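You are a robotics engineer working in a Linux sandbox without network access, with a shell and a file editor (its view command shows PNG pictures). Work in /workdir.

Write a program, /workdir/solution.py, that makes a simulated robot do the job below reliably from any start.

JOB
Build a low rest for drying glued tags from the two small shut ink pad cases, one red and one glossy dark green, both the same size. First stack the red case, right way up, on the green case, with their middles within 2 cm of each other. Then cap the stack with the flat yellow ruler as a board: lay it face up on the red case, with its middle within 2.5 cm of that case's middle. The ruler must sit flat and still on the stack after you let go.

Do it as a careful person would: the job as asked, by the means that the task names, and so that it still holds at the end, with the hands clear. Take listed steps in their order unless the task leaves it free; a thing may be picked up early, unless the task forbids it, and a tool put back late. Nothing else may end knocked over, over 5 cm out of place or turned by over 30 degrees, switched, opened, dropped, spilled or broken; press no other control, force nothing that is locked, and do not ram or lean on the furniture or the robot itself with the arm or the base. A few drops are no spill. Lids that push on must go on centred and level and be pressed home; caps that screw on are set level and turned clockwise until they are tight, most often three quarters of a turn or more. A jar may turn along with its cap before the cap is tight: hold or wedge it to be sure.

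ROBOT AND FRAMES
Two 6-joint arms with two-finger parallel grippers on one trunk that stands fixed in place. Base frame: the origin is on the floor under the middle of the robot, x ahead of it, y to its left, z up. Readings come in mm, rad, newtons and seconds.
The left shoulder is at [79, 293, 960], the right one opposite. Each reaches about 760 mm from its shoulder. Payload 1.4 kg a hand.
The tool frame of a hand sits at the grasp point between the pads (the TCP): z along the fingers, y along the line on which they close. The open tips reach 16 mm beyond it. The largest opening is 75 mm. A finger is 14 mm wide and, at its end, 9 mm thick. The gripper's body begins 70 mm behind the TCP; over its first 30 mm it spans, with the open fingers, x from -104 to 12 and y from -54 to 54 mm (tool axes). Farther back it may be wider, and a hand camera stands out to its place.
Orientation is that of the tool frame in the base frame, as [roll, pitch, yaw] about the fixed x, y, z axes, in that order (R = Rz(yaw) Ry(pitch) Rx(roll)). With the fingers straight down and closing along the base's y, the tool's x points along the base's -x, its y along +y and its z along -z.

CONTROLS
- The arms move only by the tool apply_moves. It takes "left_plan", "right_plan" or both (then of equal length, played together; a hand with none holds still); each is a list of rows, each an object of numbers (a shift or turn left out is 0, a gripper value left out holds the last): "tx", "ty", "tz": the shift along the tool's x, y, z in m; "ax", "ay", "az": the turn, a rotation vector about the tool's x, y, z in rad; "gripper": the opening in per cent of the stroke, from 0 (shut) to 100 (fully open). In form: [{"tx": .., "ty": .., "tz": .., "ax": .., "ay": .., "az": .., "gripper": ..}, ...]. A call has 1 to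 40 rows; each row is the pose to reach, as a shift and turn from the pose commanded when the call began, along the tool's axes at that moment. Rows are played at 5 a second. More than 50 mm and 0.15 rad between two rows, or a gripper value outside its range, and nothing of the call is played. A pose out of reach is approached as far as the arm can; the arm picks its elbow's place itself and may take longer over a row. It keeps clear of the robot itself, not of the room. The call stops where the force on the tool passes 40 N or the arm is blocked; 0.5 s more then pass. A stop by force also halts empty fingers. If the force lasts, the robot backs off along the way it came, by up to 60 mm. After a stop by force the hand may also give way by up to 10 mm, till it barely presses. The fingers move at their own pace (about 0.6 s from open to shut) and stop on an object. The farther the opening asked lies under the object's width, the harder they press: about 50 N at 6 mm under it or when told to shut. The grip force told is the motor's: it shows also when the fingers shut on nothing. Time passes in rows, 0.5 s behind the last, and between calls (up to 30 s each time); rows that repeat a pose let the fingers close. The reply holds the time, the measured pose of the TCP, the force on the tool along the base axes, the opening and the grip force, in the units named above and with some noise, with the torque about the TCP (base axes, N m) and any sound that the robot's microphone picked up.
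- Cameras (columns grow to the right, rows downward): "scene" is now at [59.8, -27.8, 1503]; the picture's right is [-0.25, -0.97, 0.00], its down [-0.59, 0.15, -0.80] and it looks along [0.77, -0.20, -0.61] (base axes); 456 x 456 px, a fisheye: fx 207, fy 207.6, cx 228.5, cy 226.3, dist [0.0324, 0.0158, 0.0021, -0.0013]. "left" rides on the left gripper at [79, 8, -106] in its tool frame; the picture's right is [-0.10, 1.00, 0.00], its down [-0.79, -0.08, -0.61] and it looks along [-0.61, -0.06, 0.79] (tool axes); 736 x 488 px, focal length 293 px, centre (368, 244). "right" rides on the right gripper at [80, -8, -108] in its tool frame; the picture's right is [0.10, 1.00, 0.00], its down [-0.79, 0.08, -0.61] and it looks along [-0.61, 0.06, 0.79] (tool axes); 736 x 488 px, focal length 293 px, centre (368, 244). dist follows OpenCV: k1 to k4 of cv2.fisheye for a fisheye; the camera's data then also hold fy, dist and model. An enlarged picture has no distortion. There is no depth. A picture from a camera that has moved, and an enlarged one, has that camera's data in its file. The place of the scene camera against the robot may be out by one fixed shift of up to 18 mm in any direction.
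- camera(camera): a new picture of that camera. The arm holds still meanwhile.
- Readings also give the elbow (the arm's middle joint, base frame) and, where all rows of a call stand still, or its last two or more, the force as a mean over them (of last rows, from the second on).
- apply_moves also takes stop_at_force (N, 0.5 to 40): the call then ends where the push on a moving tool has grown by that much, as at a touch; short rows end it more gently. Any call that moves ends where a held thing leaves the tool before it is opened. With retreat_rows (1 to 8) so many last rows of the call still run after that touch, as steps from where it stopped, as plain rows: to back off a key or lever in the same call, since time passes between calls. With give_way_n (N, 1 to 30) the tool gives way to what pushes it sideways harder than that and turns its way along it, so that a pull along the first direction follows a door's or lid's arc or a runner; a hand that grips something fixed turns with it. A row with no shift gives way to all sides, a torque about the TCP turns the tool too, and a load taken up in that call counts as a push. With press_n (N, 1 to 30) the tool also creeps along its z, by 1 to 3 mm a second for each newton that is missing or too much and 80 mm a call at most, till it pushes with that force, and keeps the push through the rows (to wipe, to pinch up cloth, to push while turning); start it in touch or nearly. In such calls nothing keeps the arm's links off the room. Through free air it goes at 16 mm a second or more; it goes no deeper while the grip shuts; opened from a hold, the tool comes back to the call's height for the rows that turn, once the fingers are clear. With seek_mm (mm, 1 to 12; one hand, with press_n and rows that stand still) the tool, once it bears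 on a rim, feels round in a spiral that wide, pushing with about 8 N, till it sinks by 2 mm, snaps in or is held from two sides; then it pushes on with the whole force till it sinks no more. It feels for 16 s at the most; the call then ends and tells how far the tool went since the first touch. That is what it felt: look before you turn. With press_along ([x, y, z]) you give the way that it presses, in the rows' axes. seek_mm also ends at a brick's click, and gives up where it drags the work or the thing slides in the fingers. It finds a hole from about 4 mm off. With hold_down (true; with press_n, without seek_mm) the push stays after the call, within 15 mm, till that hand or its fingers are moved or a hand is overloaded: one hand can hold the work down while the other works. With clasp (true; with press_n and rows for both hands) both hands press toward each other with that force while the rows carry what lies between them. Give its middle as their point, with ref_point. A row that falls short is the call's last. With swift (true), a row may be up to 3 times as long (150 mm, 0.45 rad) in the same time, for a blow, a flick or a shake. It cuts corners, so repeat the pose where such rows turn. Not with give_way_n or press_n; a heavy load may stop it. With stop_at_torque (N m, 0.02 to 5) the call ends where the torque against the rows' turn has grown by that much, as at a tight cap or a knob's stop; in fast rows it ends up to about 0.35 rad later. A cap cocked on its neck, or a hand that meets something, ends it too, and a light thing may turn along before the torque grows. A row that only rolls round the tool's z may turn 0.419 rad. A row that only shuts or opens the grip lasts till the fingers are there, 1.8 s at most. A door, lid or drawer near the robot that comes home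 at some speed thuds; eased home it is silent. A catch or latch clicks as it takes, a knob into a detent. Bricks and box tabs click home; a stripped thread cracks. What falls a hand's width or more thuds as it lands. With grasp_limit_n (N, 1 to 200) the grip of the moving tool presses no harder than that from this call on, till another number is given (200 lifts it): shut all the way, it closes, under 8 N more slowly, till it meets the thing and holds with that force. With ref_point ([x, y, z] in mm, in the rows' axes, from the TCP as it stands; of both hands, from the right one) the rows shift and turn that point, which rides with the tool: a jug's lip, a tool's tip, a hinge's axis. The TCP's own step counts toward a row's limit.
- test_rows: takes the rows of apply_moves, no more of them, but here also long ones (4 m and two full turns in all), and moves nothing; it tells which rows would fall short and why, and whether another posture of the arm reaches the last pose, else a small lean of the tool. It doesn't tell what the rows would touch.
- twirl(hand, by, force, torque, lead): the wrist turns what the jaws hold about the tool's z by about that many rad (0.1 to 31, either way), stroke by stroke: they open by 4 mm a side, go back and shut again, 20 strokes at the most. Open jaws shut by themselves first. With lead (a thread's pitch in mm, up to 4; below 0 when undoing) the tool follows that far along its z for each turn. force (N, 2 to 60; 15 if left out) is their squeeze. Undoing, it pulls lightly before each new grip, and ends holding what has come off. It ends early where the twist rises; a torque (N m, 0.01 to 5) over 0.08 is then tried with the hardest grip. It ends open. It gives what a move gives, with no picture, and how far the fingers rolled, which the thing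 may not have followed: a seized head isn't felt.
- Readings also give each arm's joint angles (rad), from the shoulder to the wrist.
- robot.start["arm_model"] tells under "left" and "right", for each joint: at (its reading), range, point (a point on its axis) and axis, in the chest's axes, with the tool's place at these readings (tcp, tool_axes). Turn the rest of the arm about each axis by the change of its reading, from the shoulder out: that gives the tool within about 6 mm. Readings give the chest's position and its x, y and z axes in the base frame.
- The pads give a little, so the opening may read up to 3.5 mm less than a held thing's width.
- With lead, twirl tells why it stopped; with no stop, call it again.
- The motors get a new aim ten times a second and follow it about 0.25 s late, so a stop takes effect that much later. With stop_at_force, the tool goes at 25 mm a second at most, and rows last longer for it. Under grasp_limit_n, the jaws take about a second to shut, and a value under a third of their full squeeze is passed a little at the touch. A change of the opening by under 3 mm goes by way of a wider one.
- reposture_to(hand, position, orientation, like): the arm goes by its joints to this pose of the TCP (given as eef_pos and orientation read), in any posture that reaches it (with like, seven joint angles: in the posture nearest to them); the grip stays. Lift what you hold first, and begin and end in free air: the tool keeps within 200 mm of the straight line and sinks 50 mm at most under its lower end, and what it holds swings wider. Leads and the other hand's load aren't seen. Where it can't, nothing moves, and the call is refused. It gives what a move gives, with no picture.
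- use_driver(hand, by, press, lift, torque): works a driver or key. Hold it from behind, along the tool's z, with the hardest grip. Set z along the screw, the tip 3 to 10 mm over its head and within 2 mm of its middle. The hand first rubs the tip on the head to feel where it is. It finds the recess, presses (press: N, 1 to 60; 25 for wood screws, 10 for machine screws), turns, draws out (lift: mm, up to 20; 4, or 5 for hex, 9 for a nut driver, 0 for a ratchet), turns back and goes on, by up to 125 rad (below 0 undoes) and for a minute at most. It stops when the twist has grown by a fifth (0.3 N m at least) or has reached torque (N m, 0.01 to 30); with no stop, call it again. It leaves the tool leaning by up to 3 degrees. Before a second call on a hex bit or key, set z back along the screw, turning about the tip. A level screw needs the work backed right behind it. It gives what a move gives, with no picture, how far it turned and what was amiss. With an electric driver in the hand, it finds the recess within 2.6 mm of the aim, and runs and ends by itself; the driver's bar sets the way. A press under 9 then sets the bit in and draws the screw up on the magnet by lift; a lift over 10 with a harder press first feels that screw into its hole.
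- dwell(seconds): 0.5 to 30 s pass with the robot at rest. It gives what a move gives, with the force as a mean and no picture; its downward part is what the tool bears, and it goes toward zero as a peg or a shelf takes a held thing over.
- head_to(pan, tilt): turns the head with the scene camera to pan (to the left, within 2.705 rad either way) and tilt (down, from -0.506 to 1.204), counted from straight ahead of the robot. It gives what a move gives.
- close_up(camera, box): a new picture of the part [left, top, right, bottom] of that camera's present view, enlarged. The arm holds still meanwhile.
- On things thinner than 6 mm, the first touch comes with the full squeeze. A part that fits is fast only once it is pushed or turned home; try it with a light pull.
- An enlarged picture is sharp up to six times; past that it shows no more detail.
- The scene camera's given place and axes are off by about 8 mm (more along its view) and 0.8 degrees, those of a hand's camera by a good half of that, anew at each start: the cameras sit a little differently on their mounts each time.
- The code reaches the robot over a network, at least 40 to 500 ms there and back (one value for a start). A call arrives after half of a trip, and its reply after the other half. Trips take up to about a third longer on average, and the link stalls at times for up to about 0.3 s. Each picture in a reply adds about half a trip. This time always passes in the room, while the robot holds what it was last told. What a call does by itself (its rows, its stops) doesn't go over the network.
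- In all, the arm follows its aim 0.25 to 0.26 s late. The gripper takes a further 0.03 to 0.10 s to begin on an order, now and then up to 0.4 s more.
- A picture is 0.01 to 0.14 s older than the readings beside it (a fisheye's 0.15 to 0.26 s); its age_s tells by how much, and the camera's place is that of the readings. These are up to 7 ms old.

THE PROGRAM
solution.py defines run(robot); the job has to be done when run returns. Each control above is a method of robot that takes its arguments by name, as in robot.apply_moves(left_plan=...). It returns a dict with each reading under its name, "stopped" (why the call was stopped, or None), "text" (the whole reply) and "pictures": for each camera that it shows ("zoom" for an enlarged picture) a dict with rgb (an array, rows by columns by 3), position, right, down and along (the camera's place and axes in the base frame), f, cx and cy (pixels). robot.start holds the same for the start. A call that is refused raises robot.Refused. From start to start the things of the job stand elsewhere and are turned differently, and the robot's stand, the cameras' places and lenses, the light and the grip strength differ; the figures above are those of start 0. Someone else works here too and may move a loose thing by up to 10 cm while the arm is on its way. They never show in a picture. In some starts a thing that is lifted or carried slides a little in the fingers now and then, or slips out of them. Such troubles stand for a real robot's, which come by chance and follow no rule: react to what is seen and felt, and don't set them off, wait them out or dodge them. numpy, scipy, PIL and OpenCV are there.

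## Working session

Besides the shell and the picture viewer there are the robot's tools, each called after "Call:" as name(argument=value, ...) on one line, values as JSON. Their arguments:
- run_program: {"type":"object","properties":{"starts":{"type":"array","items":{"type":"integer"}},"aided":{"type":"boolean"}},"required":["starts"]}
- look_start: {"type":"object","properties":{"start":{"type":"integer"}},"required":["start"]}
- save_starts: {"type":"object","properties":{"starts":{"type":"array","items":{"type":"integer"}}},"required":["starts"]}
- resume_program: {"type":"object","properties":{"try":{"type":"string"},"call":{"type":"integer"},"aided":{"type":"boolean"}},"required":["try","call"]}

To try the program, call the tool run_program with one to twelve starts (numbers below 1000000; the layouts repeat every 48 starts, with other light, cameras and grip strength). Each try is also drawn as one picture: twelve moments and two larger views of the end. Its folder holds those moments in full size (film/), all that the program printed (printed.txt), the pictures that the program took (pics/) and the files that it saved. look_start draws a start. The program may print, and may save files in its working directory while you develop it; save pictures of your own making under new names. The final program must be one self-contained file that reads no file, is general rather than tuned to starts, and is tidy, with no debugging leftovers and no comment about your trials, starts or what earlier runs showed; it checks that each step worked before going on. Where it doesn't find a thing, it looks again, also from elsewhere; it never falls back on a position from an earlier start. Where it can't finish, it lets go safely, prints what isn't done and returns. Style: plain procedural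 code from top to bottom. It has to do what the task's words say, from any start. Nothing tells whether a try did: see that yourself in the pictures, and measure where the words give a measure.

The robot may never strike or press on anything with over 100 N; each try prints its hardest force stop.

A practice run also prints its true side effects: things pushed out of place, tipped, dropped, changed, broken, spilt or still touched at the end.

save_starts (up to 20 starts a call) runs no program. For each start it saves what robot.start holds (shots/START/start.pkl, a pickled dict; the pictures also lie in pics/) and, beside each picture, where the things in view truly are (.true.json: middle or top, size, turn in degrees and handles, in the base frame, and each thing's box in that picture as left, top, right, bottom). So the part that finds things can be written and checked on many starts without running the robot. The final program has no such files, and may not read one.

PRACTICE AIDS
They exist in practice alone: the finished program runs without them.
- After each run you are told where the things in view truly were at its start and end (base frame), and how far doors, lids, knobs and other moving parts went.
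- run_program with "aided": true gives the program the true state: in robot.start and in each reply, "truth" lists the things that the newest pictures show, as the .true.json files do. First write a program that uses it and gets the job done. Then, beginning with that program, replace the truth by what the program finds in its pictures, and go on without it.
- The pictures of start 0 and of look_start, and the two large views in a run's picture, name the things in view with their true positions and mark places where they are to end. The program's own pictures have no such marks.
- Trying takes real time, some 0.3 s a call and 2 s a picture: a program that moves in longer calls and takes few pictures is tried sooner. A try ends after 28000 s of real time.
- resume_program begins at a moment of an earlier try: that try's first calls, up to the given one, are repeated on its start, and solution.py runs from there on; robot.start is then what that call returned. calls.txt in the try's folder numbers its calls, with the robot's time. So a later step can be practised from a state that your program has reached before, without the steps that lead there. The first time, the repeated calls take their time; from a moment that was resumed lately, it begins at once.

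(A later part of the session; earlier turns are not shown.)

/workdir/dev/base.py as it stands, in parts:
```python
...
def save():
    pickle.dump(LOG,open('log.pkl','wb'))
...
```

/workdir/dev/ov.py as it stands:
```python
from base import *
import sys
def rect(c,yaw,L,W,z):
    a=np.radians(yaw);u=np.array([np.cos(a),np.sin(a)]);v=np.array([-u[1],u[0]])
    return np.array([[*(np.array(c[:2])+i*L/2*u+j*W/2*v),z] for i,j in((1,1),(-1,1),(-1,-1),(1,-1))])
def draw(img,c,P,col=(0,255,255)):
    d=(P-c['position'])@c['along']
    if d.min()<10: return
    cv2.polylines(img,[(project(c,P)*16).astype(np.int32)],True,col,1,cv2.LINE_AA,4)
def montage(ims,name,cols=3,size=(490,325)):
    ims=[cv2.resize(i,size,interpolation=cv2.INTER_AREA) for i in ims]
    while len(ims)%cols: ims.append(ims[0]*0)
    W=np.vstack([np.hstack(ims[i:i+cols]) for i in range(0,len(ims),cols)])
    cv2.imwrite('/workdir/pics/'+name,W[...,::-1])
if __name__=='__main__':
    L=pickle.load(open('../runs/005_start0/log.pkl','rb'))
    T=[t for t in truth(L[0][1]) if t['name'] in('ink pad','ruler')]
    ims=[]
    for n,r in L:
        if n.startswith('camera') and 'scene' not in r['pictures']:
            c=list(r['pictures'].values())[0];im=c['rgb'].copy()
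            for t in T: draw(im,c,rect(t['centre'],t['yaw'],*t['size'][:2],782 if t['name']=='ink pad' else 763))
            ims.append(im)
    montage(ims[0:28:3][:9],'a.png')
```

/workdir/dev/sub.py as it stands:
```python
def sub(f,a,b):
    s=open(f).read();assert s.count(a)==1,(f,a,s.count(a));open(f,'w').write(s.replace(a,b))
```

View /workdir/pics/a.png

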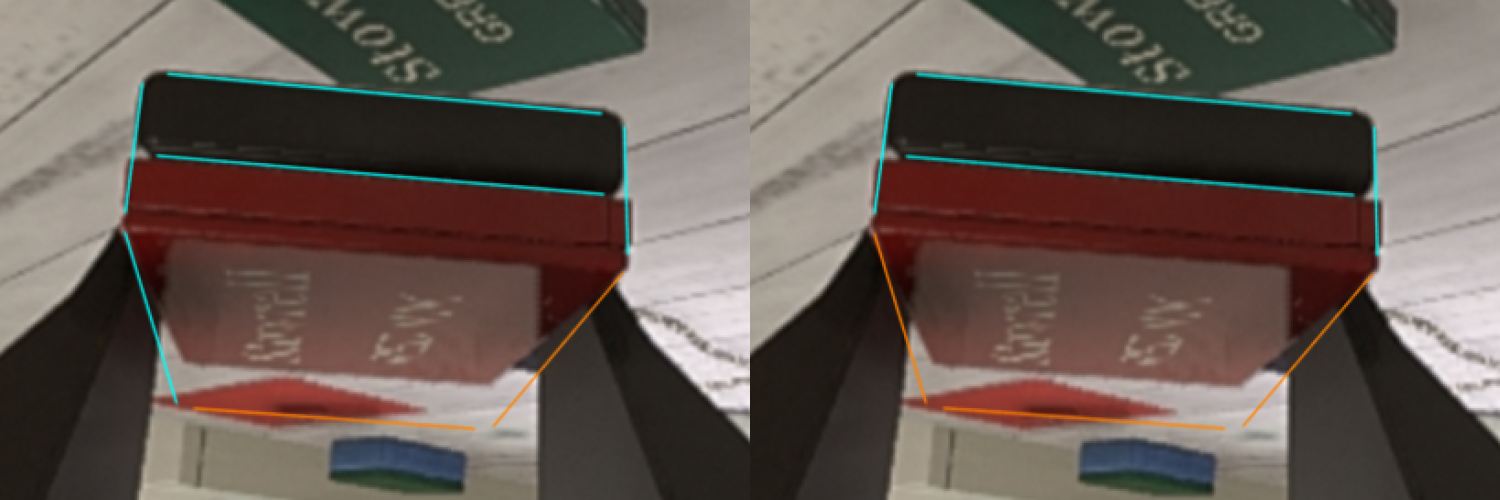

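```bash
cd /workdir/dev; cat p2_vision.py | head -330
```

```text
# ---------------------------------------------------------------- pictures

def lens_pose(picture):
    T = np.eye(4)
    T[:3] = np.column_stack([picture[key] for key in ("right", "down", "along", "position")])
    return T


def tool_reading(side, reply):
    return pose(reply[side + "_eef_pos"], Rotation.from_euler("xyz", reply[side + "_orientation"]).as_rotvec())


def camera_pose(view, error):
    """Pose of the view's camera under this estimate of the head's or the arm's error."""
    if view.camera == "scene":
        return view.read @ pose(error[3:], error[:3])
    return true_pose(view.camera, view.read, error) @ state.mount[view.camera]


def project(view, eye, points):
    """Pixels of points seen from the camera pose eye; what is behind the camera lands far outside."""
    local = (points - eye[:3, 3]) @ eye[:3, :3]
    return view.centre + view.f * local[..., :2] / np.maximum(local[..., 2:], 1.0)


def sample(image, pixels):
    """Values of an image at an N x M x 2 array of pixels; 0 outside it."""
    return cv2.remap(image, np.clip(pixels, -9, 9999).astype(np.float32), None, cv2.INTER_LINEAR)


def on_plane(view, eye, pixels, height):
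    rays = np.c_[(pixels - view.centre) / view.f, np.ones(len(pixels))] @ eye[:3, :3].T
    return eye[:2, 3] + rays[:, :2] * (height - eye[2, 3]) / np.minimum(rays[:, 2:], -1e-3)


def cover(view, eye, hulls, clear, pen=5):
    """Copy of the mask clear with the outlines of these convex point sets blanked."""
    clear = clear.copy()
    for points in hulls:
        share = np.linspace(0, 1, 17)[:, None, None, None]
        points = (points[:, None] * share + points[None] * (1 - share)).reshape(-1, 3)
        points = points[(points - eye[:3, 3]) @ eye[:3, 2] > 8]
        if len(points) > 2:
            outline = cv2.convexHull(np.rint(project(view, eye, points)).astype(np.int32))
            cv2.fillConvexPoly(clear, outline, 0)
            cv2.polylines(clear, [outline], True, 0, pen)
    return clear


def finger_points(points, opening, sign):
    return (points + [0, opening / 2, 0]) * [1, sign, 1]


def past_gripper(view, opening):
    hulls = [finger_points(FINGER_HULL, opening, sign) for sign in (-1, 1)] + [BODY_HULL]
    return cover(view, state.mount[view.camera], hulls, np.ones(view.shape, np.float32))


def make_view(camera, picture):
    """Prepare a picture: where it was taken from, its colour measures, and which pixels show the room."""
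    rgb = cv2.GaussianBlur(picture["rgb"].astype(np.float32), (0, 0), 0.8)
    view = SimpleNamespace(camera=camera, rgb=rgb, shape=rgb.shape[:2], f=picture["f"], read=lens_pose(picture),
                           centre=np.array([picture["cx"], picture["cy"]]), clear=np.ones(rgb.shape[:2], np.float32))
    if camera != "scene":
        view.read = view.read @ np.linalg.inv(state.given_mount[camera])
        view.clear = past_gripper(view, state.reply[camera + "_gripper_width"])
    eye = camera_pose(view, state.error[camera])
    rows, columns = np.nonzero(view.clear[::6, ::6])
    near = np.linalg.norm(on_plane(view, eye, 6.0 * np.c_[columns, rows], TABLE) - eye[:2, 3], axis=1) < 900
    logs = np.log(rgb + 10)
    tones = logs[6 * rows, 6 * columns][near if near.sum() > 50 else slice(None)]
    greyness = tones.mean(1) - 3 * np.ptp(tones, axis=1)
    r, g, b = cv2.split(logs - np.median(tones[greyness >= np.quantile(greyness, 0.6)], axis=0))
    view.light = (r + g + b) / 3
    view.tint = {"red": r - g - 0.8 * np.maximum(g - b, 0), "green": 1.5 * (g - r),
                 "ruler": 0.7 * (g - b - 1.5 * np.abs(r - g - 0.1))}
    view.colour = {name: np.clip((tint - 0.12) / 0.3, 0, 1) for name, tint in view.tint.items()}
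    view.dark = np.clip((-view.light - 0.45) / 0.4, 0, 1) * (1 - np.maximum(view.colour["red"], view.colour["green"]))
    around = cv2.medianBlur(cv2.resize(np.uint8(np.clip(128 + 100 * view.light, 0, 255)), None, fx=0.125, fy=0.125), 31)
    around = (cv2.resize(around, view.shape[::-1]).astype(np.float32) - 128) / 100
    view.glare = np.clip((view.light - around - 0.06) / 0.12, 0, 1)
    view.blinding = np.clip((rgb.min(-1) - 235) / 15, -9, 1)
    view.face = {name: np.minimum(colour + 0.7 * view.glare, 1) for name, colour in view.colour.items()}
    odd = (np.ptp([r, g, b], axis=0) > 0.16) | (np.abs(view.light - around) > 0.25)
    view.bare = 1 - cv2.medianBlur(np.uint8(odd), 5).astype(np.float32)
    return view


def hidden_by(view, eye, name, T, others):
    """Mask of the pixels in which this thing is not covered by the robot or by a higher or nearer thing."""
    def rank(key, pose_):
        return pose_[2, 3] + SIZE[key][2] - 0.002 * gap_between(pose_, eye)
    hulls = [carry_points(other, corners(key)) for key, other in others.items()
             if key != name and rank(key, other) > rank(name, T)]
    return cover(view, eye, hulls + [PLATE], view.clear)


# ---------------------------------------------------------------- rough search by colour

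def sides(name):
    """Outward normal, direction, distance from the middle and half length of a thing's four sides."""
    length, width, _ = SIZE[name]
    x, y = np.eye(3)[:2]
    return [(x, y, length / 2, width / 2), (y, x, width / 2, length / 2),
            (-x, y, length / 2, width / 2), (-y, x, width / 2, length / 2)]


def top_points(name):
    length, width, height = SIZE[name]
    return np.array([[x, y, height] for x in np.linspace(3 - length / 2, length / 2 - 3, 2 + int(length / 15))
                     for y in np.linspace(3 - width / 2, width / 2 - 3, 1 + int(width / 15))])


def likeness(view, eye, name, poses, clear):
    """How well the picture's colours match the thing at each pose: near 1 for a full, clear view."""
    colour, dark, face = view.colour[name] * clear, view.dark * clear, view.face[name] * clear
    solid = face if name == "ruler" else np.maximum(face, dark)

    def mean(image, points):
        return sample(image, project(view, eye, carry_points(poses, points))).mean(1)

    score = mean(face, top_points(name))
    towards = np.einsum("nij,ni->nj", poses[:, :3, :3], eye[:3, 3] - poses[:, :3, 3])
    walls, shown = 0, 1e-6
    for normal, along, distance, half in sides(name):
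        line = normal * distance + np.linspace(3 - half, half - 3, 2 + int(half / 12))[:, None] * along
        facing = np.maximum(towards @ normal - distance, 0) * half
        before, behind = mean(solid, line + 5 * normal), mean(solid, line + 4 * normal + SIZE[name][2] * UP)
        score -= 0.2 * np.where(facing > 0, before, behind)
        if name != "ruler":
            past_ends = normal * distance + np.outer([-half - 5, half + 5], along) + 5 * UP
            wall = 0.6 * mean(dark, line + 5 * UP) + 0.4 * mean(colour, line + 16 * UP) - 0.2 * mean(dark, past_ends)
            walls += facing * wall
            shown += facing
    return score if name == "ruler" else (score + walls / shown) / 2


def climb(view, eye, name, clear, start, reach, steps):
    """The likest level pose within reach (along, across, turn) of start, and its likeness."""
    best, reach = start, np.array(reach, float)
    for _ in range(3):
        along, across, turn = grid(*map(np.linspace, -reach, reach, steps))
        poses = best @ flat_pose(along, across, 0, turn)
        scores = likeness(view, eye, name, poses, clear) - 1e-4 * gap_between(poses, start)
        best = poses[scores.argmax()]
        reach, steps = 1.5 * reach / (np.array(steps) - 1), (5, 5, 5)
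    return scores.max(), best


def along_ruler(view, eye, T, clear, places):
    """For these places on the ruler's line: how much it looks like a ruler there, and how well they show.

    Where glare takes its colour, the ruler is still yellower or brighter than what lies to both sides.
    """
    x, y = np.meshgrid(places, [-9.0, 9.0, -25.0, 25.0])
    pixels = project(view, eye, carry_points(T, np.stack([x, y, 0 * x + SIZE["ruler"][2]], -1)))
    images = view.colour["ruler"], view.tint["ruler"], view.light, clear
    colour, tint, light, shown = (sample(image, pixels) for image in images)
    stands_out = (tint[:2].mean(0) - tint[2:]) / 0.15 + np.maximum(light[:2].mean(0) - light[2:], 0) / 0.25
    resolved = np.minimum(2 * np.linalg.norm(np.gradient(pixels[0], axis=0), axis=1), 1)
    return np.maximum(colour[:2].mean(0), np.clip(stands_out * shown[2:], 0, 1).min(0)), shown[:2].min(0) * resolved


def runs_on(view, eye, T, clear, slack):
    """Tells whether the ruler's yellow goes on for more than slack past an end of the pose T."""
    x, y = grid(SIZE["ruler"][0] / 2 + np.r_[0, slack:slack + 16:3], [-6.0, 6.0])
    for sign in (-1, 1):
        pixels = project(view, eye, carry_points(T, np.c_[sign * x, y, 0 * x + SIZE["ruler"][2]])).reshape(2, -1, 2)
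        shown = (sample(clear, pixels) > 0.99) & (np.linalg.norm(pixels - pixels[:, :1], axis=-1) > 5)
        if shown.sum() > 3 and sample(view.colour["ruler"], pixels)[shown].mean() > 0.5:
            return True
    return False


def far_end(view, eye, T, sign):
    """How far beyond its place at T the ruler's end on this side of x lies; 0 unless that is plain to see."""
    beyond = np.arange(-60, 61, 2.0)
    likely, _ = along_ruler(view, eye, T, view.clear, sign * (SIZE["ruler"][0] / 2 + beyond))
    cut = 10 + np.argmax(np.cumsum(likely - 0.5)[10:-10])
    note('NOTE far end', beyond[cut], likely[:cut].mean(), likely[cut + 2:].mean())
    plain = likely[:cut - 1].min() > 0.8 and likely[cut + 2:].mean() < 0.2 and abs(beyond[cut]) > 7
    return np.clip(beyond[cut], -22, 22) if plain else 0.0


def refine(view, eye, name, clear, start):
    """The likest pose close to start, and its likeness."""
    if name != "ruler":
        return climb(view, eye, name, clear, start, (30, 30, 9 * DEG), (9, 9, 3))
    _, start = climb(view, eye, name, clear, start, (30, 30, 9 * DEG), (3, 13, 11))
    shifts, half = np.arange(-100, 101, 2), SIZE[name][0] / 2
    likely, shown = along_ruler(view, eye, start, clear, np.arange(-100 - half, 101 + half, 2))
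    gains = np.convolve((likely - 0.5) * shown, np.ones(len(likely) - len(shifts) + 1), "valid")
    start = start @ flat_pose(shifts[np.argmax(gains - 0.02 * np.abs(shifts))], 0, 0, 0)
    return climb(view, eye, name, clear, start, (0, 2, 0.5 * DEG), (2, 3, 3))


def lifted(view, eye, name, clear, flat):
    """Poses in which a thing could rest that looks as if it lay on the table at flat, with their likeness."""
    found = []
    for height in np.arange(1 + 2 * len(BELOW[name])) * SIZE["red"][2] / 2:
        ray = eye[:3, 3] - flat[:3, 3]
        T = resting(name, pose(ray * height / ray[2]) @ flat)
        if abs(T[2, 3] - TABLE - height) < 8:
            score, T = refine(view, eye, name, clear, T)
            found.append((score, resting(name, T)))
    return found


def search(view, eye, name, clear, near=None):
    """Likely poses of a thing, near a pose or anywhere in reach, with their likeness; best first."""
    mask = cv2.morphologyEx(np.uint8(view.colour[name] * clear > 0.5), cv2.MORPH_CLOSE, np.ones((5, 5), np.uint8))
    _, labels, stats, _ = cv2.connectedComponentsWithStats(mask)
    found, blobs = [], 0
    for label in 1 + np.argsort(-stats[1:, cv2.CC_STAT_AREA])[:25]:
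        points = on_plane(view, eye, np.argwhere(labels == label)[:, ::-1], TABLE + SIZE[name][2])
        middle = np.median(points, axis=0)
        if near is None:
            wanted = blobs < 8 and min(np.linalg.norm(middle - shoulder[:2]) for shoulder in SHOULDER.values()) < 820
        else:
            wanted = blobs < 2 and np.linalg.norm(middle - near[:2, 3]) < 150 + SIZE[name][0] / 2
        if not wanted or len(points) < 12:
            continue
        blobs += 1
        if name == "ruler":
            axis = np.linalg.eigh(np.cov(points.T))[1][:, 1]
            start = flat_pose(*middle, TABLE, np.arctan2(axis[1], axis[0]))
            found.append(climb(view, eye, name, clear, start, (140, 15, 6 * DEG), (29, 7, 7)))
        else:
            for yaw in (0, 60 * DEG, 120 * DEG):
                start = flat_pose(*middle, TABLE, yaw)
                found.append(climb(view, eye, name, clear, start, (40, 40, 24 * DEG), (11, 11, 5)))
    found = [item for score, T in found if score > 0.25 for item in lifted(view, eye, name, clear, T)]
    return sorted(found, key=lambda item: -item[0])


# ---------------------------------------------------------------- fine fit to edges

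def ruler_outline(towards):
    """Edges of the ruler, whose rim is rounded, seen from this point of its own frame."""
    radius, edges = SIZE["ruler"][2] / 2, []
    for normal, along, distance, half in sides("ruler"):
        rim = normal * (distance - radius) + radius * UP
        out = normal * max(towards[2] - radius, 1.0) - UP * ((towards - rim) @ normal)
        out /= np.linalg.norm(out)
        if distance < half or out[2] < np.cos(18 * DEG):  # the far end can't be made out at a grazing angle
            edges.append((rim + radius * out + np.outer([3 - half, half - 3], along), -out, "rim", 0.4))
    return edges


def outline(name, towards):
    """Edges of a thing seen from this point of its own frame: (ends, way inward, look, play in mm)."""
    if name == "ruler":
        return ruler_outline(towards)
    height = SIZE[name][2]
    edges, facing = [], []
    for index, (normal, along, distance, half) in enumerate(sides(name)):
        ends = normal * (distance - 0.2) + np.outer([3 - half, half - 3], along)
        slope = (towards @ normal - distance) / max(towards[2], 1.0)
        facing.append(slope > 0)
        if slope <= 0:
            if towards[2] > height + 0.12 * np.linalg.norm(towards[:2]):
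                edges.append((ends + (height - 0.8) * UP, -normal, "top", 0.3))
        else:
            if index % 2 == 0:
                edges.append((ends + LID_RIM * UP, UP, "colour", 0.3))
            elif slope < 1.0:  # the lid has no rim on its hinge side, which may be either long side
                edges.append((ends + (LID_RIM + 3) * UP, UP, "colour", 0.3 + 3 * np.sin(np.arctan(slope))))
            if slope > 0.25:
                edges.append((ends - 0.3 * normal + 0.5 * UP, UP, "dark", 0.4))
    for index, (normal, _, distance, _) in enumerate(sides(name)):
        other, _, other_distance, _ = sides(name)[index - 1]
        if facing[index] != facing[index - 1]:
            corner = normal * (distance - 0.4) + other * (other_distance - 0.4)
            inward = -other if facing[index] else -normal
            edges.append((corner + np.outer([2, height - 2], UP), inward, "dark", 0.6))
    return edges


def edge_samples(view, eye, ends, T, clear, count):
    """Points of an edge, and their pixels, spread evenly over what shows of it; None if that is too little."""
    points = ends[0] + np.linspace(0, 1, 300)[:, None] * (ends[1] - ends[0])
    pixels = project(view, eye, carry_points(T, points))
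    inside = (pixels > 3).all(1) & (pixels < np.array(view.shape[::-1]) - 4).all(1)
    shown = inside & (sample(clear, pixels[None])[0] > 0.99)
    length = np.cumsum(shown * np.linalg.norm(np.gradient(pixels, axis=0), axis=1))
    if shown.mean() < 0.1 or length[-1] < 9:
        return None
    chosen = np.searchsorted(length, (np.arange(count) + 0.5) / count * length[-1])
    return points[chosen], pixels[chosen]


def find_edge(view, eye, name, edge, T, clear, radius):
    """Look for an edge within radius pixels of where it should be.

    Gives None if it is out of sight, else a record whose pixels are None if nothing is there.
    """
    ends, inward, look, play = edge
    count = 24
    samples = edge_samples(view, eye, ends, T, clear, count)
    if samples is None:
        return None
    points, pixels = samples
    run = pixels[-1] - pixels[0]
    share = (pixels - pixels[0]) @ run / (run @ run)
    normal = np.array([run[1], -run[0]]) / np.linalg.norm(run)
    if (project(view, eye, carry_points(T, points[:1] + inward))[0] - pixels[0]) @ normal > 0:
        normal = -normal
    record = SimpleNamespace(name=name, normal=normal, pixels=None)

    offsets = np.arange(-radius - 4, radius + 5)
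    across = np.clip(pixels[:, None] + offsets[:, None] * normal, 0, np.array(view.shape[::-1]) - 1)

    def slope(image):
        return np.gradient(sample(image, across), axis=1)

    if look == "dark":
        strength = np.maximum(slope(view.light), 0) / 0.15
    elif look == "rim":
        strength = np.maximum(-slope(np.minimum(view.tint[name], 0.4)) / 0.05, -1.5 * slope(view.face[name])).clip(0)
    elif look == "top":
        strength = np.maximum(-slope(np.maximum(view.tint[name], view.blinding)), 0) / 0.1
        strength += 1.5 * np.maximum(-slope(view.glare), 0)
    else:
        strength = np.maximum(-slope(view.tint[name]), 0) / 0.1
    lean = int(min(1.5 * radius, 0.15 * np.linalg.norm(run))) + 1
    middle, skew = np.meshgrid(np.arange(4, len(offsets) - 4), np.arange(-lean, lean + 1), indexing="ij")
    lines = np.clip(np.rint(middle[..., None] + skew[..., None] * (share - 0.5)).astype(int), 0, len(offsets) - 1)
    rows = np.arange(count)
    scores = (strength / (1 + strength))[rows, lines].mean(-1) * (1 - 0.3 * (offsets[middle] / (radius + 1)) ** 2)
```

```bash
cd /workdir/dev; cat p2_vision.py | tail -n +331
```

```text
    line = lines[np.unravel_index(scores.argmax(), scores.shape)]
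    strong = strength[rows, line] > 0.25
    if strong.sum() < count / 3:
        return record

    window = np.clip(line[:, None] + np.arange(-3, 4), 0, len(offsets) - 1)
    change = slope(view.rgb)[rows[:, None], window]
    change = (change * change.sum(1, keepdims=True)).sum(-1)
    change = np.maximum(change - 0.35 * change.max(1, keepdims=True), 0) + 1e-9
    found = (change * offsets[window]).sum(1) / change.sum(1)
    weights = strong.astype(float)
    scatter = 0.4 + (look == "rim") * 0.1 * view.f / ((carry_points(T, points) - eye[:3, 3]) @ eye[:3, 2])
    for _ in range(3):
        coefficients = np.polyfit(share, found, 1, w=weights)
        weights = strong / np.hypot(1, (np.polyval(coefficients, share) - found) / scatter)
    pair = np.nonzero(weights > 0.4)[0]
    if len(pair) >= count / 3:
        pair = pair[[len(pair) // 8, -1 - len(pair) // 8]]
        record.points = points[pair]
        record.pixels = pixels[pair] + np.polyval(coefficients, share[pair])[:, None] * normal
        record.play = 0.25 + play * view.f / ((carry_points(T, record.points) - eye[:3, 3]) @ eye[:3, 2])
    return record


def misfit(view, eye, T, record):
    return (project(view, eye, carry_points(T, record.points)) - record.pixels) @ record.normal / record.play


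def solve(groups_of, x, scale):
    """Robust least squares from x on; gives the solution and its covariance.

    groups_of gives pairs of residuals and their tolerance. A group far beyond its tolerance,
    such as a wrong edge or a thing that was moved, pulls only weakly.
    """
    def residuals(values):
        return np.concatenate([part for part, _ in groups_of(values)])

    for turn in range(15):
        if turn % 5 == 0:
            base = residuals(x)
            slopes = np.column_stack([residuals(x + step) - base for step in np.diag(1e-4 * scale)]) / 1e-4
        groups = groups_of(x)
        weights = np.concatenate([np.full(len(part), 1 / (1 + part @ part / tolerance ** 2))
                                  for part, tolerance in groups])
        inverse = np.linalg.inv(slopes.T * weights @ slopes + 1e-6 * np.eye(len(x)))
        x = x - scale * (inverse @ (slopes.T * weights) @ np.concatenate([part for part, _ in groups]))
    return x, inverse * np.outer(scale, scale)


def fit(view, eye_of, start, error, covariance, things, others, radii):
    """Fit the camera's error and the things' poses to the edges in the view.

    The error begins at start and is expected at error, within covariance; its new estimate and
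    covariance are returned. Each thing has a pose T to begin at, an expected pose and a spread.
    It gets its fitted T, and the numbers of its edges that are in sight, that are found and that match.
    """
    whiten = np.linalg.cholesky(np.linalg.inv(covariance)).T
    names, count = list(things), len(error)
    free = {name: np.nonzero(things[name].spread)[0] for name in names}
    cuts = np.cumsum([count] + [len(free[name]) for name in names])[:-1]
    x, scale = [start], [np.sqrt(np.diag(covariance))]
    for name in names:
        offset = np.linalg.inv(things[name].expected) @ things[name].T
        x.append(np.r_[offset[:3, 3], rotvec_of(offset)][free[name]])
        scale.append(things[name].spread[free[name]])
    x, scale = np.concatenate(x), np.concatenate(scale)

    def unpack(values):
        parts = np.split(values, cuts)
        poses = {}
        for name, part in zip(names, parts[1:]):
            step = np.zeros(6)
            step[free[name]] = part
            poses[name] = things[name].expected @ pose(step[:3], step[3:])
        return eye_of(parts[0]), poses

    def groups_of(values):
        eye, poses = unpack(values)
        return ([(whiten @ (values[:count] - error), np.inf)]
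                + [(part, 2.0) for part in np.split(values / scale, cuts)[1:]]
                + [(misfit(view, eye, poses[r.name], r), max(2.0, radius / 1.5)) for r in seen])

    for radius in radii:
        eye, poses = unpack(x)
        records, scene = [], {**others, **poses}
        for name in names:
            clear = hidden_by(view, eye, name, poses[name], scene)
            cases = [carry_points(T, corners(key)) for key, T in scene.items() if key not in (name, "ruler")]
            apart = cover(view, eye, cases, clear)
            for edge in outline(name, (np.linalg.inv(poses[name]) @ eye)[:3, 3]):
                mask = apart if edge[2] == "dark" else clear
                records.append(find_edge(view, eye, name, edge, poses[name], mask, radius))
        records = [record for record in records if record is not None]
        seen = [record for record in records if record.pixels is not None]
        x, spread = solve(groups_of, x, scale)
    eye, poses = unpack(x)
    for name in names:
        thing = things[name]
        thing.T = poses[name]
        thing.in_sight = sum(record.name == name for record in records)
        thing.found = sum(record.name == name for record in seen)
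        thing.matched = sum(r.name == name and np.abs(misfit(view, eye, thing.T, r)).max() < 2.2 for r in seen)
    return x[:count], spread[:count, :count]


def calibrate_mount(view):
    """Find where the hand's camera really sits from the outline of the fingers; tells whether that worked."""
    side, opening = view.camera, state.reply[view.camera + "_gripper_width"]
    edges = [(finger_points(edge[:2], opening, sign), edge[2] * [1, sign, 1], "dark", 0.1)
             for edge in FINGER_EDGES for sign in (-1, 1)]
    spread = np.array([4, 4, 10, 0.002, 0.002, 0.002])
    x, everywhere = np.zeros(6), np.ones(view.shape, np.float32)

    def mount(values):
        return state.given_mount[side] @ pose(values[:3], values[3:])

    def groups_of(values):
        return [(values / spread, np.inf)] + [(misfit(view, mount(values), np.eye(4), r), radius) for r in seen]

    for radius in (24, 12, 5, 3):
        used = edges[2:] if radius > 12 else edges
        records = [find_edge(view, mount(x), None, edge, np.eye(4), everywhere, radius) for edge in used]
        seen = [record for record in records if record is not None and record.pixels is not None]
        x, _ = solve(groups_of, x, spread)
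    good = sum(np.abs(misfit(view, mount(x), np.eye(4), record)).max() < 2 for record in seen) >= 6
    if good:
        state.mount[side] = mount(x)
    return good


# ---------------------------------------------------------------- finding things

def lying(T, last):
    """A thing to be fitted from T on, that was last seen at the pose last, or never."""
    if last is not None and abs(wrap(heading(T) - heading(last))) > np.pi / 2:
        T = T @ flat_pose(0, 0, 0, np.pi)
    give = 0.0 if is_level(T) else 1.0
    if last is not None and is_level(T) == is_level(last) and abs(T[2, 3] - last[2, 3]) <= 4 * give + 0.01:
        expected, shift, turn = last, 5.0, 1.2 * DEG
    else:
        expected, shift, turn = T, 30.0, 15 * DEG
    spread = np.array([shift, shift, 3 * give, 4 * DEG * give, 3 * DEG * give, turn])
    return SimpleNamespace(T=T, expected=expected, spread=spread)


def merit(view, eye, name, thing, others):
    """Rating of a fitted thing by its edges and by the colours of what shows of it: 0 if it isn't there."""
    clear = hidden_by(view, eye, name, thing.T, others)
    shown = sample(clear, project(view, eye, carry_points(thing.T, top_points(name)))[None]).mean()
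    stayed = thing.spread[0] < 10 and gap_between(thing.T, thing.expected) < 12
    if stayed:
        fits = thing.matched >= 2 and thing.found >= 0.6 * thing.in_sight
    else:
        fits = thing.matched >= max(3 if shown >= 0.4 else 5, 0.6 * thing.in_sight)
    if not fits or name == "ruler" and runs_on(view, eye, thing.T, clear, 9):
        return 0.0
    inside = clear > cover(view, eye, [carry_points(thing.T, corners(name))], clear, 1)
    colour = view.colour[name][inside]
    solid = np.maximum.reduce([colour, 0.8 * view.glare[inside], view.dark[inside] * (name != "ruler")])
    thing.dbg = (colour.mean(), solid.mean())
    if len(colour) < 40 or colour.mean() < 0.08 or solid.mean() < 0.5:
        return 0.0
    return (thing.matched / thing.in_sight + solid.mean()) / 2


def read_face(view, eye, others):
    """Note which way up the ruler lies, if enough of it shows: only its face bears dark marks."""
    T = state.things["ruler"]
    x, y = np.meshgrid(np.arange(-148.0, 149), np.arange(-13.5, 14, 3))
    pixels = project(view, eye, carry_points(T, np.stack([x, y, 0 * x + SIZE["ruler"][2]], -1)))
    shown = sample(hidden_by(view, eye, "ruler", T, others) * view.colour["ruler"], pixels) > 0.3
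    shown = cv2.erode(np.uint8(shown), np.ones((1, 15), np.uint8)) > 0
    if shown.mean() > 0.4:
        marks = cv2.morphologyEx(sample(view.light, pixels), cv2.MORPH_BLACKHAT, np.ones((1, 11), np.uint8))
        note('face', view.camera, np.quantile(marks[shown], 0.97), shown.mean())
        state.face_up = np.quantile(marks[shown], 0.97) > 0.06


def all_poses(view):
    """Where the things are believed to be as the view was taken."""
    poses = dict(state.things)
    if state.held:
        side = state.held.side
        read = view.read if view.camera == side else tool_reading(side, state.reply)
        poses[state.held.name] = true_pose(side, read, state.error[side]) @ state.held.T
    return poses


def locate(view, name, guesses=None):
    """Find a thing in the view, and correct the camera's pose by it and by the other things in sight.

    Without guesses it is sought where it was last seen and then, little turned, round about.
    Tells whether it was found.
    """
    camera, others = view.camera, all_poses(view)
    error, covariance = state.error[camera], state.covariance[camera]
    last = others.pop(name, None)

    def eye_of(values):
        return camera_pose(view, values)

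    def candidates():
        eye = eye_of(error)
        clear = hidden_by(view, eye, name, guesses[0] if guesses else last, others)
        if last is not None:
            yield last
        for T in guesses or [last]:
            yield refine(view, eye, name, clear, T)[1]
        if not guesses:
            yield from [T for score, T in search(view, eye, name, clear, last)
                        if score > 0.2 and abs(wrap(heading(T) - heading(last), np.pi)) < 25 * DEG][:4]

    best = SimpleNamespace(merit=0.0)
    for T in candidates():
        thing = lying(T, last)
        thing.error, _ = fit(view, eye_of, error, error, covariance, {name: thing}, others, (10, 5, 3))
        thing.merit = merit(view, eye_of(thing.error), name, thing, others)
        plausible = (abs(resting(name, thing.T)[2, 3] - thing.T[2, 3]) < 7
                     and (thing.error - error) @ np.linalg.solve(covariance, thing.error - error) < 40
                     and (thing.merit > 0.67 or last is not None and gap_between(thing.T, last) < 150))
        if plausible and thing.merit > best.merit + 0.03:
            best = thing
        if best.merit > 0.85:
            break
    if not best.merit:
        return False

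    things, eye = {name: best}, eye_of(best.error)
    others[name] = best.T
    for key, T in state.things.items():
        if key != name:
            score, start = climb(view, eye, key, hidden_by(view, eye, key, T, others), T, (24, 24, 4 * DEG), (9, 9, 5))
            things[key] = lying(start if score > 0.5 else T, T)
    starts = {key: thing.T for key, thing in things.items()}
    while True:
        for key, thing in things.items():
            thing.T = starts[key]
        new_error, new_covariance = fit(view, eye_of, best.error, error, covariance, things, others, (5, 3))
        poor = [key for key in things if not merit(view, eye_of(new_error), key, things[key], others)]
        if not poor:
            break
        if poor == [name] and len(things) == 1:
            return False
        things = {key: thing for key, thing in things.items() if key == name or key not in poor and name not in poor}
    state.error[camera], state.covariance[camera] = new_error, new_covariance
    state.things.update({key: thing.T for key, thing in things.items()})
    state.seen.update(key for key, thing in things.items() if key == name or thing.matched >= 3)
    if name == "ruler":
        read_face(view, eye_of(new_error), others)
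    return True


def likest_hold(view, name, T):
    """The pose, turned and slid from T in the fingers, at which the held thing covers most of its colour."""
    eye, everywhere = state.mount[view.camera], np.ones(view.shape, np.float32)
    gain = (view.colour[name] + view.face[name] - 1) * view.clear
    if name == "red":
        gain = np.maximum(gain, view.dark * view.clear - 0.5)
    pad = np.array([0, 0, TIP_REACH - 3 if name == "ruler" else 0])

    def covered(option):
        return -(gain * cover(view, eye, [carry_points(option, corners(name))], everywhere, 1)).sum()

    for angles in (np.arange(-24, 25, 3), np.arange(-2, 3)):
        T = max((turn_about(pad, [0, angle * DEG, 0]) @ T for angle in sorted(angles, key=abs)), key=covered)
    return T


def check_hold(view):
    """Measure where the held thing sits in the fingers now and how far it has sunk; tells whether it shows there."""
    held = state.held
    held.sunk = np.inf
    spread = np.array([10, 0, 6, 0, 6 * DEG, 0] if held.name == "red" else [0, 1.5, 6, 1.5 * DEG, 6 * DEG, 1.5 * DEG])
    bare = SimpleNamespace(**{**vars(view), "clear": np.ones_like(view.clear) if held.name == "red" else view.clear})
    for start in (held.T, likest_hold(view, held.name, held.taken))[held.name == "ruler":]:
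        thing = SimpleNamespace(T=start, expected=start, spread=spread)
        fit(bare, lambda values: state.mount[held.side] @ pose(values), np.zeros(3), np.zeros(3), 0.01 * np.eye(3),
            {held.name: thing}, {}, (20, 10, 5, 3) if held.name == "red" else (12, 6, 4))
        sunk = (np.linalg.inv(thing.T) - np.linalg.inv(held.taken))[2] @ [0, 0, TIP_REACH, 1]
        slid = np.linalg.inv(held.taken) @ thing.T
        plausible = alike(slid, np.eye(4), 30, 35 * DEG) and (held.name == "red" or sunk > -5)
        if plausible and thing.matched >= max(2, 0.6 * thing.in_sight):
            held.T, held.sunk = thing.T, sunk
            return True
    return False
```

```bash
cd /workdir; grep -c "" runs/033*/notes.txt | head -3; grep -H "NOTE loose" runs/02[5-9]*/notes.txt runs/03*/notes.txt | cut -c1-120; cat dev/dbg.py | head -80; cat dev/reg.py | head -40
```

```text
runs/033_start132/notes.txt:191
runs/033_start180/notes.txt:175
runs/033_start190/notes.txt:208
runs/025_start155/notes.txt:[63] NOTE loose inf
runs/026_start217/notes.txt:[59] NOTE loose inf
runs/026_start217/notes.txt:[104] NOTE loose inf
runs/033_start269/notes.txt:[84] NOTE loose inf

# ---- development harness
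import pickle as _pk, time as _time
np.set_printoptions(suppress=True,linewidth=200,precision=1)
_LOG=[];_NOTES=[]
def note(*a): _NOTES.append(f'[{len(_LOG)-1}] '+' '.join(f'{x:.2f}' if isinstance(x,float) else str(x) for x in a))
class _Rec:
    def __init__(s,r): s.r=r;s.start=r.start;s.Refused=r.Refused;_LOG.append(('start',{},r.start))
    def __getattr__(s,n):
        def f(**k):
            r=getattr(s.r,n)(**k);_LOG.append((n,k,r))
            if n=='apply_moves' and r['stopped']: note('STOPPED',r['stopped'])
            if n=='camera' and 'truth' in r and k['camera']!='scene':
                T=r['truth'];T=T['things'] if isinstance(T,dict) else T
                note('   truth',' | '.join(f"{t['name'][:5]} {t['centre']} {t.get('yaw',t.get('now'))} {t.get('tilt','')}" for t in T if t['name'] in('ink pad','ruler') or 'pad lid' in t['name'] and abs(t['now'])>0.5))
            return r
        return f
_SNAP=[]
import copy as _cp
def _state():
    d={k:_cp.deepcopy(v) for k,v in vars(state).items() if k not in('robot','reply','head_picture','wide')}
    d['reply']={k:v for k,v in state.reply.items() if k!='pictures'};return d
_locate=locate
def locate(view,name,guesses=None):
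    bef=_state();old=dict(state.things);t=_time.time();ok=_locate(view,name,guesses);e=state.error[view.camera]
    k=max(i for i,l in enumerate(_LOG) if l[2].get('pictures'))
    mv=''
    if ok and name in old: d=np.linalg.inv(old[name])@state.things[name];mv=f'moved {d[:2,3]} {heading(d)/DEG:.1f}'
    note('look',view.camera,name,ok,(f'{state.things[name][:3,3]} {heading(state.things[name])/DEG:.0f}' if ok else ''),mv,'lean %.0f'%(np.arccos(min(state.things[name][2,2],1))/DEG) if ok and not is_level(state.things[name]) else '','err',e[:-3]/DEG,e[-3:],'%.1fs'%(_time.time()-t))
    _SNAP.append((k,name,ok,camera_pose(view,e),all_poses(view),bef,view.camera,guesses))
    return ok
_check=check_hold
def check_hold(view):
    bef=_state();old=state.held.T;ok=_check(view);d=np.linalg.inv(old)@state.held.T
    k=max(i for i,l in enumerate(_LOG) if l[2].get('pictures'));note('hold',ok,d[:3,3],rotvec_of(d)/DEG,state.held.name,'sunk %.1f'%state.held.sunk)
    _SNAP.append((k,'held',ok,camera_pose(view,state.error[view.camera]),all_poses(view),bef,view.camera,None))
    return ok
_run=run
def run(robot):
    try: _run(_Rec(robot))
    finally:
        if getattr(robot,'replay',0) is not True: _pk.dump(_LOG,open('log.pkl','wb'))
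        _pk.dump(_SNAP,open('snap.pkl','wb'));open('notes.txt','w').write('\n'.join(_NOTES)+'\n')
def describe(p):
    g=p.grip;tilt=np.arctan2(-g[2,0],-g[2,2]);d=np.array([np.cos(heading(g)),np.sin(heading(g))])
    return f'{p.side} cost {p.cost:.1f} tilt {tilt/DEG:.0f} back {-g[:2,3]@d-TIP_REACH*np.sin(tilt):.0f} skew {wrap(heading(g),np.pi)/DEG:.0f} final {p.final} goal {p.goal[:3,3]} {heading(p.goal)/DEG:.0f}'
# regression over snapshots: python reg.py [-a] [-n name] RUN...
import pickle,sys,glob,copy,time
from multiprocessing import Pool
exec(open('p1_geometry.py').read()+open('p2_vision.py').read())
def note(*a): pass
np.set_printoptions(suppress=True,linewidth=200,precision=1)
A=sys.argv[1:];ALL='-a' in A;A=[a for a in A if a!='-a'];NAME=None
if '-n' in A: i=A.index('-n');NAME=A[i+1];del A[i:i+2]
def one(d):
    cv2.setNumThreads(1)
    L=pickle.load(open(d+'/log.pkl','rb'));S=pickle.load(open(d+'/snap.pkl','rb'));out=[];n=f=0
    for s in S:
        vars(state).update(copy.deepcopy(s[5]));pic=list(L[s[0]][2]['pictures'].values())[0]
        if state.held and not hasattr(state.held,'taken'): state.held.taken=state.held.T
        name=state.held.name if s[1]=='held' else s[1]
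        if NAME and NAME not in (name,s[1]): continue
        v=make_view(s[6],pic);n+=1
        if s[1]=='held':
            ok=check_hold(v);T=state.held.T;new=all_poses(v)[name]
            txt=f'inhand {np.linalg.inv(T)[:3,3]} pitch {np.arctan2(T[2,0],T[0,0])/DEG:.1f} yaw {np.arcsin(T[1,0])/DEG:.1f} roll {np.arcsin(T[1,2])/DEG:.1f}'
        else:
            ok=locate(v,s[1],s[7]);new=state.things.get(name);txt=''
        dd=0
        if ok and s[2]:
            e=camera_pose(v,state.error[v.camera]);dT=np.linalg.inv(np.linalg.inv(s[3])@s[4][name])@np.linalg.inv(e)@new
            dd=max(np.linalg.norm(dT[:3,3])/3,np.linalg.norm(rotvec_of(dT))/DEG/2);txt+=f' diff {dT[:3,3]} {rotvec_of(dT)/DEG}'
        f+=not ok
        if ALL or ok!=s[2] or not ok or dd>1: out.append(f'  {s[0]} {s[6]} {s[1]} was {s[2]} now {ok} {txt}')
    return f'{d[8:]}: {n} looks, {f} failed\n'+'\n'.join(out)
if __name__=='__main__':
    D=[d for a in A for d in sorted(glob.glob(f'../runs/{a}*')) if glob.glob(d+'/snap.pkl')]
    with Pool(2) as p:
        for r in p.imap(one,D): print(r.strip())
```

```bash
cd /workdir/dev; cp p2_vision.py /tmp/p2.bak; PYTHONPATH=. python -c "
from sub import sub
sub('p2_vision.py','thing.matched >= max(2, 0.6 * thing.in_sight):\n            held.T','thing.matched >= max(2, 0.55 * thing.in_sight):\n            held.T')
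"; timeout 560 python reg.py -n held 025 026 029 032 033 2>&1 | grep -v " 0 failed" | cut -c1-170 | head -60
```

```text
025_start155: 15 looks, 1 failed
  63 right held was False now False inhand [-9.4 -0.  15.7] pitch 140.3 yaw -0.0 roll 0.0
  65 right held was False now True inhand [-7.7 -0.  19.9] pitch 140.0 yaw -0.0 roll 0.0
025_start158: 10 looks, 1 failed
  79 left held was False now False inhand [82.3 -0.  13.3] pitch -50.5 yaw 0.0 roll -0.0
026_start213: 17 looks, 1 failed
  107 right held was False now False inhand [13.1  0.  16. ] pitch -50.1 yaw -0.0 roll 0.0
026_start217: 24 looks, 3 failed
  59 right held was False now False inhand [-13.9   0.   15.3] pitch 130.5 yaw -0.0 roll -0.0
  104 right held was False now False inhand [-15.8   0.   15.6] pitch 130.2 yaw 0.0 roll -0.0
  106 right held was False now False inhand [-15.8   0.   15.6] pitch 130.2 yaw 0.0 roll -0.0
  48 right held was True now True inhand [-14.5   0.   12.6] pitch 146.4 yaw 0.0 roll 0.0 diff [ 1.3 -0.   6.3] [-0.  -9.2 -0. ]
  84 right held was False now True inhand [ 8.7  0.  13.5] pitch -34.0 yaw -0.0 roll 0.0
  137 right held was False now True inhand [ 8.8 -0.  13.7] pitch -34.6 yaw -0.0 roll -0.0
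```

```bash
cd /workdir/dev; python look.py 025_start155 65 held | tail -2; cp ../pics/a.png ../pics/a1.png; python look.py 026_start217 59 held | tail -2; python -c "
from PIL import Image
a=Image.open('/workdir/pics/a1.png');b=Image.open('/workdir/pics/a.png')
c=Image.new('RGB',(max(a.width,b.width),a.height+b.height));c.paste(a,(0,0));c.paste(b,(0,a.height));c.save('/workdir/pics/c.png')"; sed -n '/^\[5[5-9]\]/p;/^\[6[0-9]\]/p' ../runs/025_start155/notes.txt | cut -c1-200
```

```text
   red [ 6.9 -0.  20.2] -0.0 4 7 like 0.54 merit 0.00 0 top:no top:no col[0.  3.7] dar[-1.3  0.9] top:no dar[-1.   0.2] dar[1.3 1.4]
held True
   red [ 2.3  0.  21.7] 0.0 3 7 like 0.20 merit 0.00 0 top:no top:no col[ 1.  -1.1] dar:no top:no dar[-0.6  0.5] dar[-0.2  0.3]
held False
[55]   lower [2.5 0.7 1.9] lag 3.29 [ 0.5 -0.2 -0.2] [-2.4, -1.6, 2.2]
[56]    truth ink p [421.0, -23.0, 768.0] 95.0 0 | ink p [652.0, -115.0, 768.0] 137.0 0 | ruler [363.0, 187.0, 761.0] -87.0 0
[56] look right red True [404.8 -38.4 760. ] 96 moved [0.1 0. ] -0.2  err [ 0.8  1.6  2.2 -1. ] [ -6.7 -13.3  -2.7] 2.2s
[56] down False True [2.6 0.9 2.4] [-2.  -2.7 -1.4]
[57] width 55.30
[58]    truth ink p [418.0, -23.0, 768.0] 95.0 0 | ink p [652.0, -115.0, 768.0] 137.0 0 | ruler [363.0, 187.0, 761.0] -87.0 0
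[58] hold True [-0.2  0.  -0.5] [0. 0. 0.] red sunk 0.5
[61]   rise [  0.8   1.  -11.4] [ 0.1 -0.2 -0.2]
[63]    truth ink p [417.0, -28.0, 787.0] 94.0 25 | ink p [652.0, -115.0, 768.0] 137.0 0 | ruler [363.0, 187.0, 761.0] -87.0 0 | red i [420.0, -22.0, 801.0] 12.2 
[63] hold False [0. 0. 0.] [ 0. -0.  0.] red sunk inf
[63] NOTE loose inf
[63] plan right cost 1.7 tilt 40 back 0 final False goal [404.8 -38.4 760. ] 96
[65]    truth ink p [424.0, -22.0, 781.0] 93.0 21 | ink p [652.0, -115.0, 768.0] 137.0 0 | ruler [363.0, 187.0, 761.0] -87.0 0 | red i [426.0, -18.0, 792.0] 3.7 
[65] hold False [0. 0. 0.] [ 0. -0.  0.] red sunk inf
[66]   lower [ -3.8  -2.9 -29.2] lag 14.37 [-0.7  0.8  0.6] [-1.1, 0.1, 4.1]
[67]   lower [ -3.6  -2.9 -28.8] lag 16.97 [-0.7  0.8  0.4] [-0.7, 0.4, 4.6]
[67] down True [ -3.6  -2.9 -28.8]
[69]    truth ink p [424.0, -22.0, 781.0] 93.0 20 | ink p [652.0, -115.0, 768.0] 137.0 0 | ruler [363.0, 187.0, 761.0] -87.0 0 | red i [425.0, -18.0, 792.0] 3.3 
[69] hold True [-2.6  0.  -5.5] [0. 3. 0.] red sunk 5.6
```

View /workdir/pics/c.png

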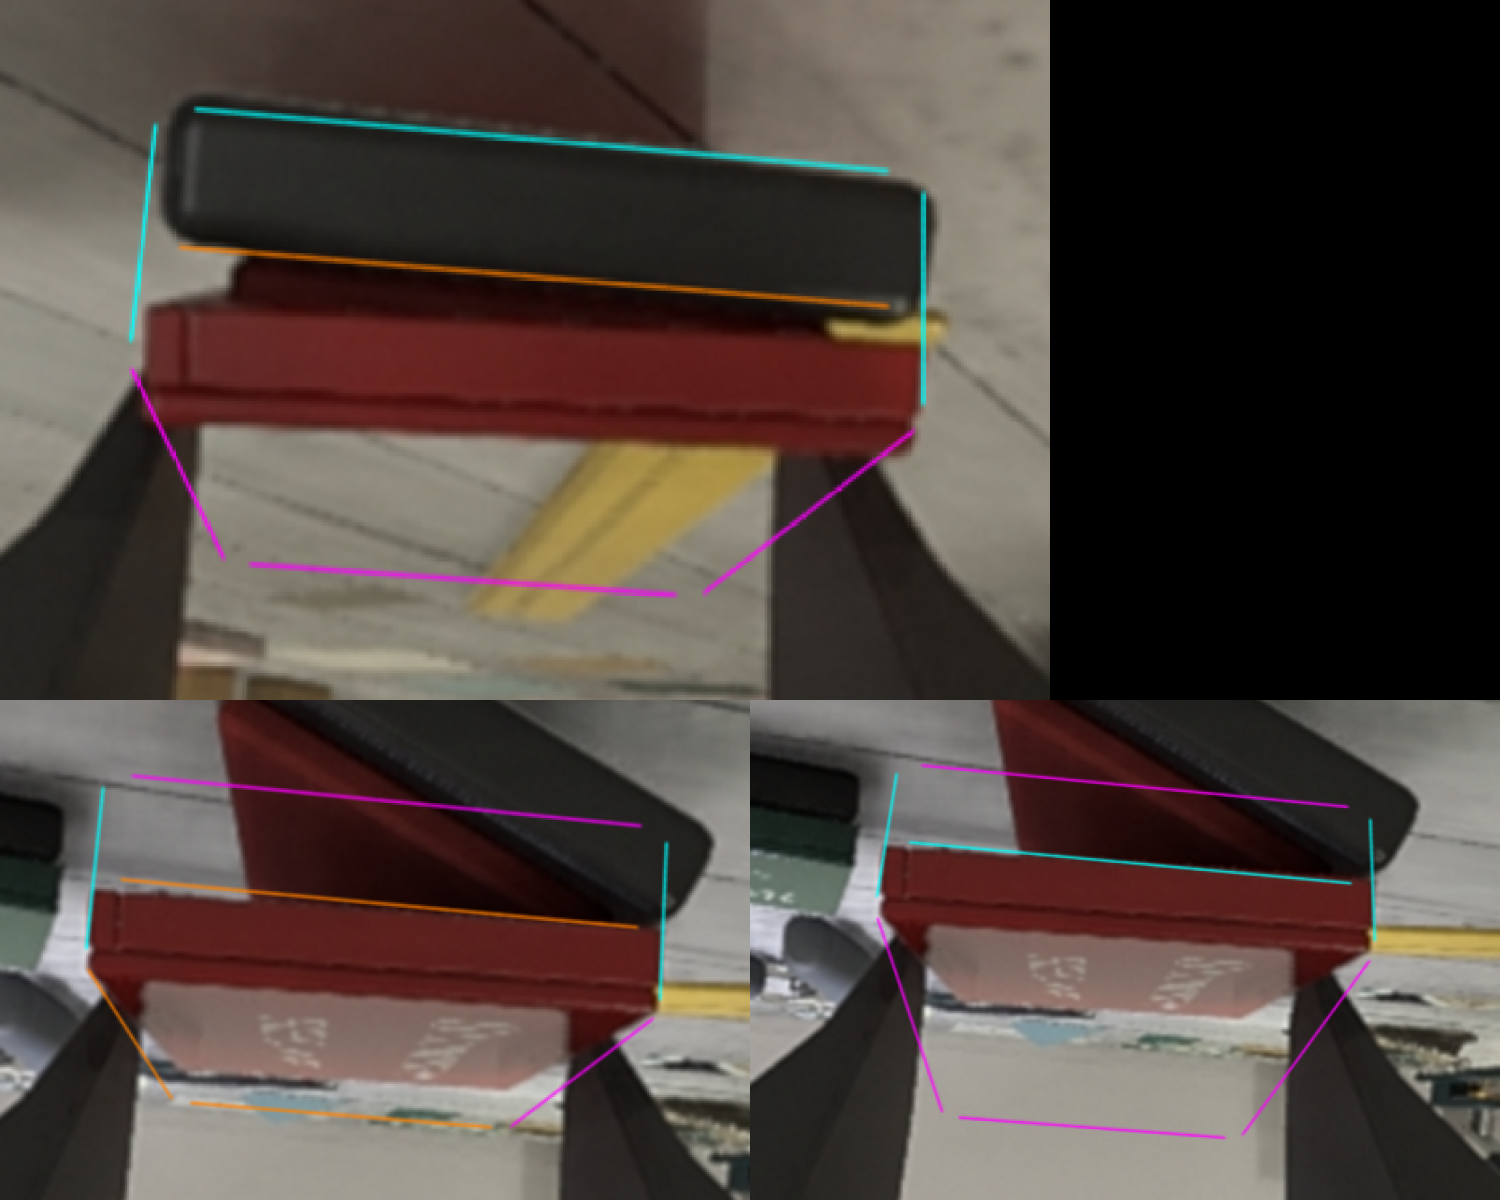

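```bash
cd /workdir/dev; cp /tmp/p2.bak p2_vision.py; grep -n "0.55\|0.6 \* thing.in_sight" p2_vision.py; mkdir -p bak34; cp p[1-5]_*.py bak34/; python final.py; python -c "import ast;ast.parse(open('/workdir/solution.py').read())"; grep -n "open(\|pickle\|truth\|note" /workdir/solution.py; md5sum /workdir/solution.py
```

```text
482:        fits = thing.matched >= 2 and thing.found >= 0.6 * thing.in_sight
484:        fits = thing.matched >= max(3 if shown >= 0.4 else 5, 0.6 * thing.in_sight)
612:        if plausible and thing.matched >= max(2, 0.6 * thing.in_sight):
attrs never read set()
1488 lines; 0 over 120
f3f91710f19f4f823d9b916e94a28718  /workdir/solution.py
```

```bash
cd /workdir/runs; ls | sed 's/.*start//' | sed 's/[^0-9].*//' | sort -n | uniq | tr '\n' ' '; echo; ls ../shots | sort -n | tr '\n' ' '
```

```text
 0 1 2 3 4 5 6 7 8 9 10 11 12 13 14 15 16 17 18 19 20 21 22 23 24 25 26 27 28 29 30 31 32 33 34 35 36 37 38 39 40 41 42 43 44 45 46 47 48 49 50 51 53 54 56 57 63 69 84 88 92 94 97 101 105 113 114 116 119 125 132 142 146 147 148 151 154 155 156 157 158 160 163 166 174 180 190 192 195 198 200 207 213 216 217 218 219 220 221 223 243 256 259 261 269 
0 1 2 3 4 5 6 7 8 9 10 11 12 13 14 15 16 17 18 19 20 21 22 23 24 25 26 27 28 29 30 31 
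```

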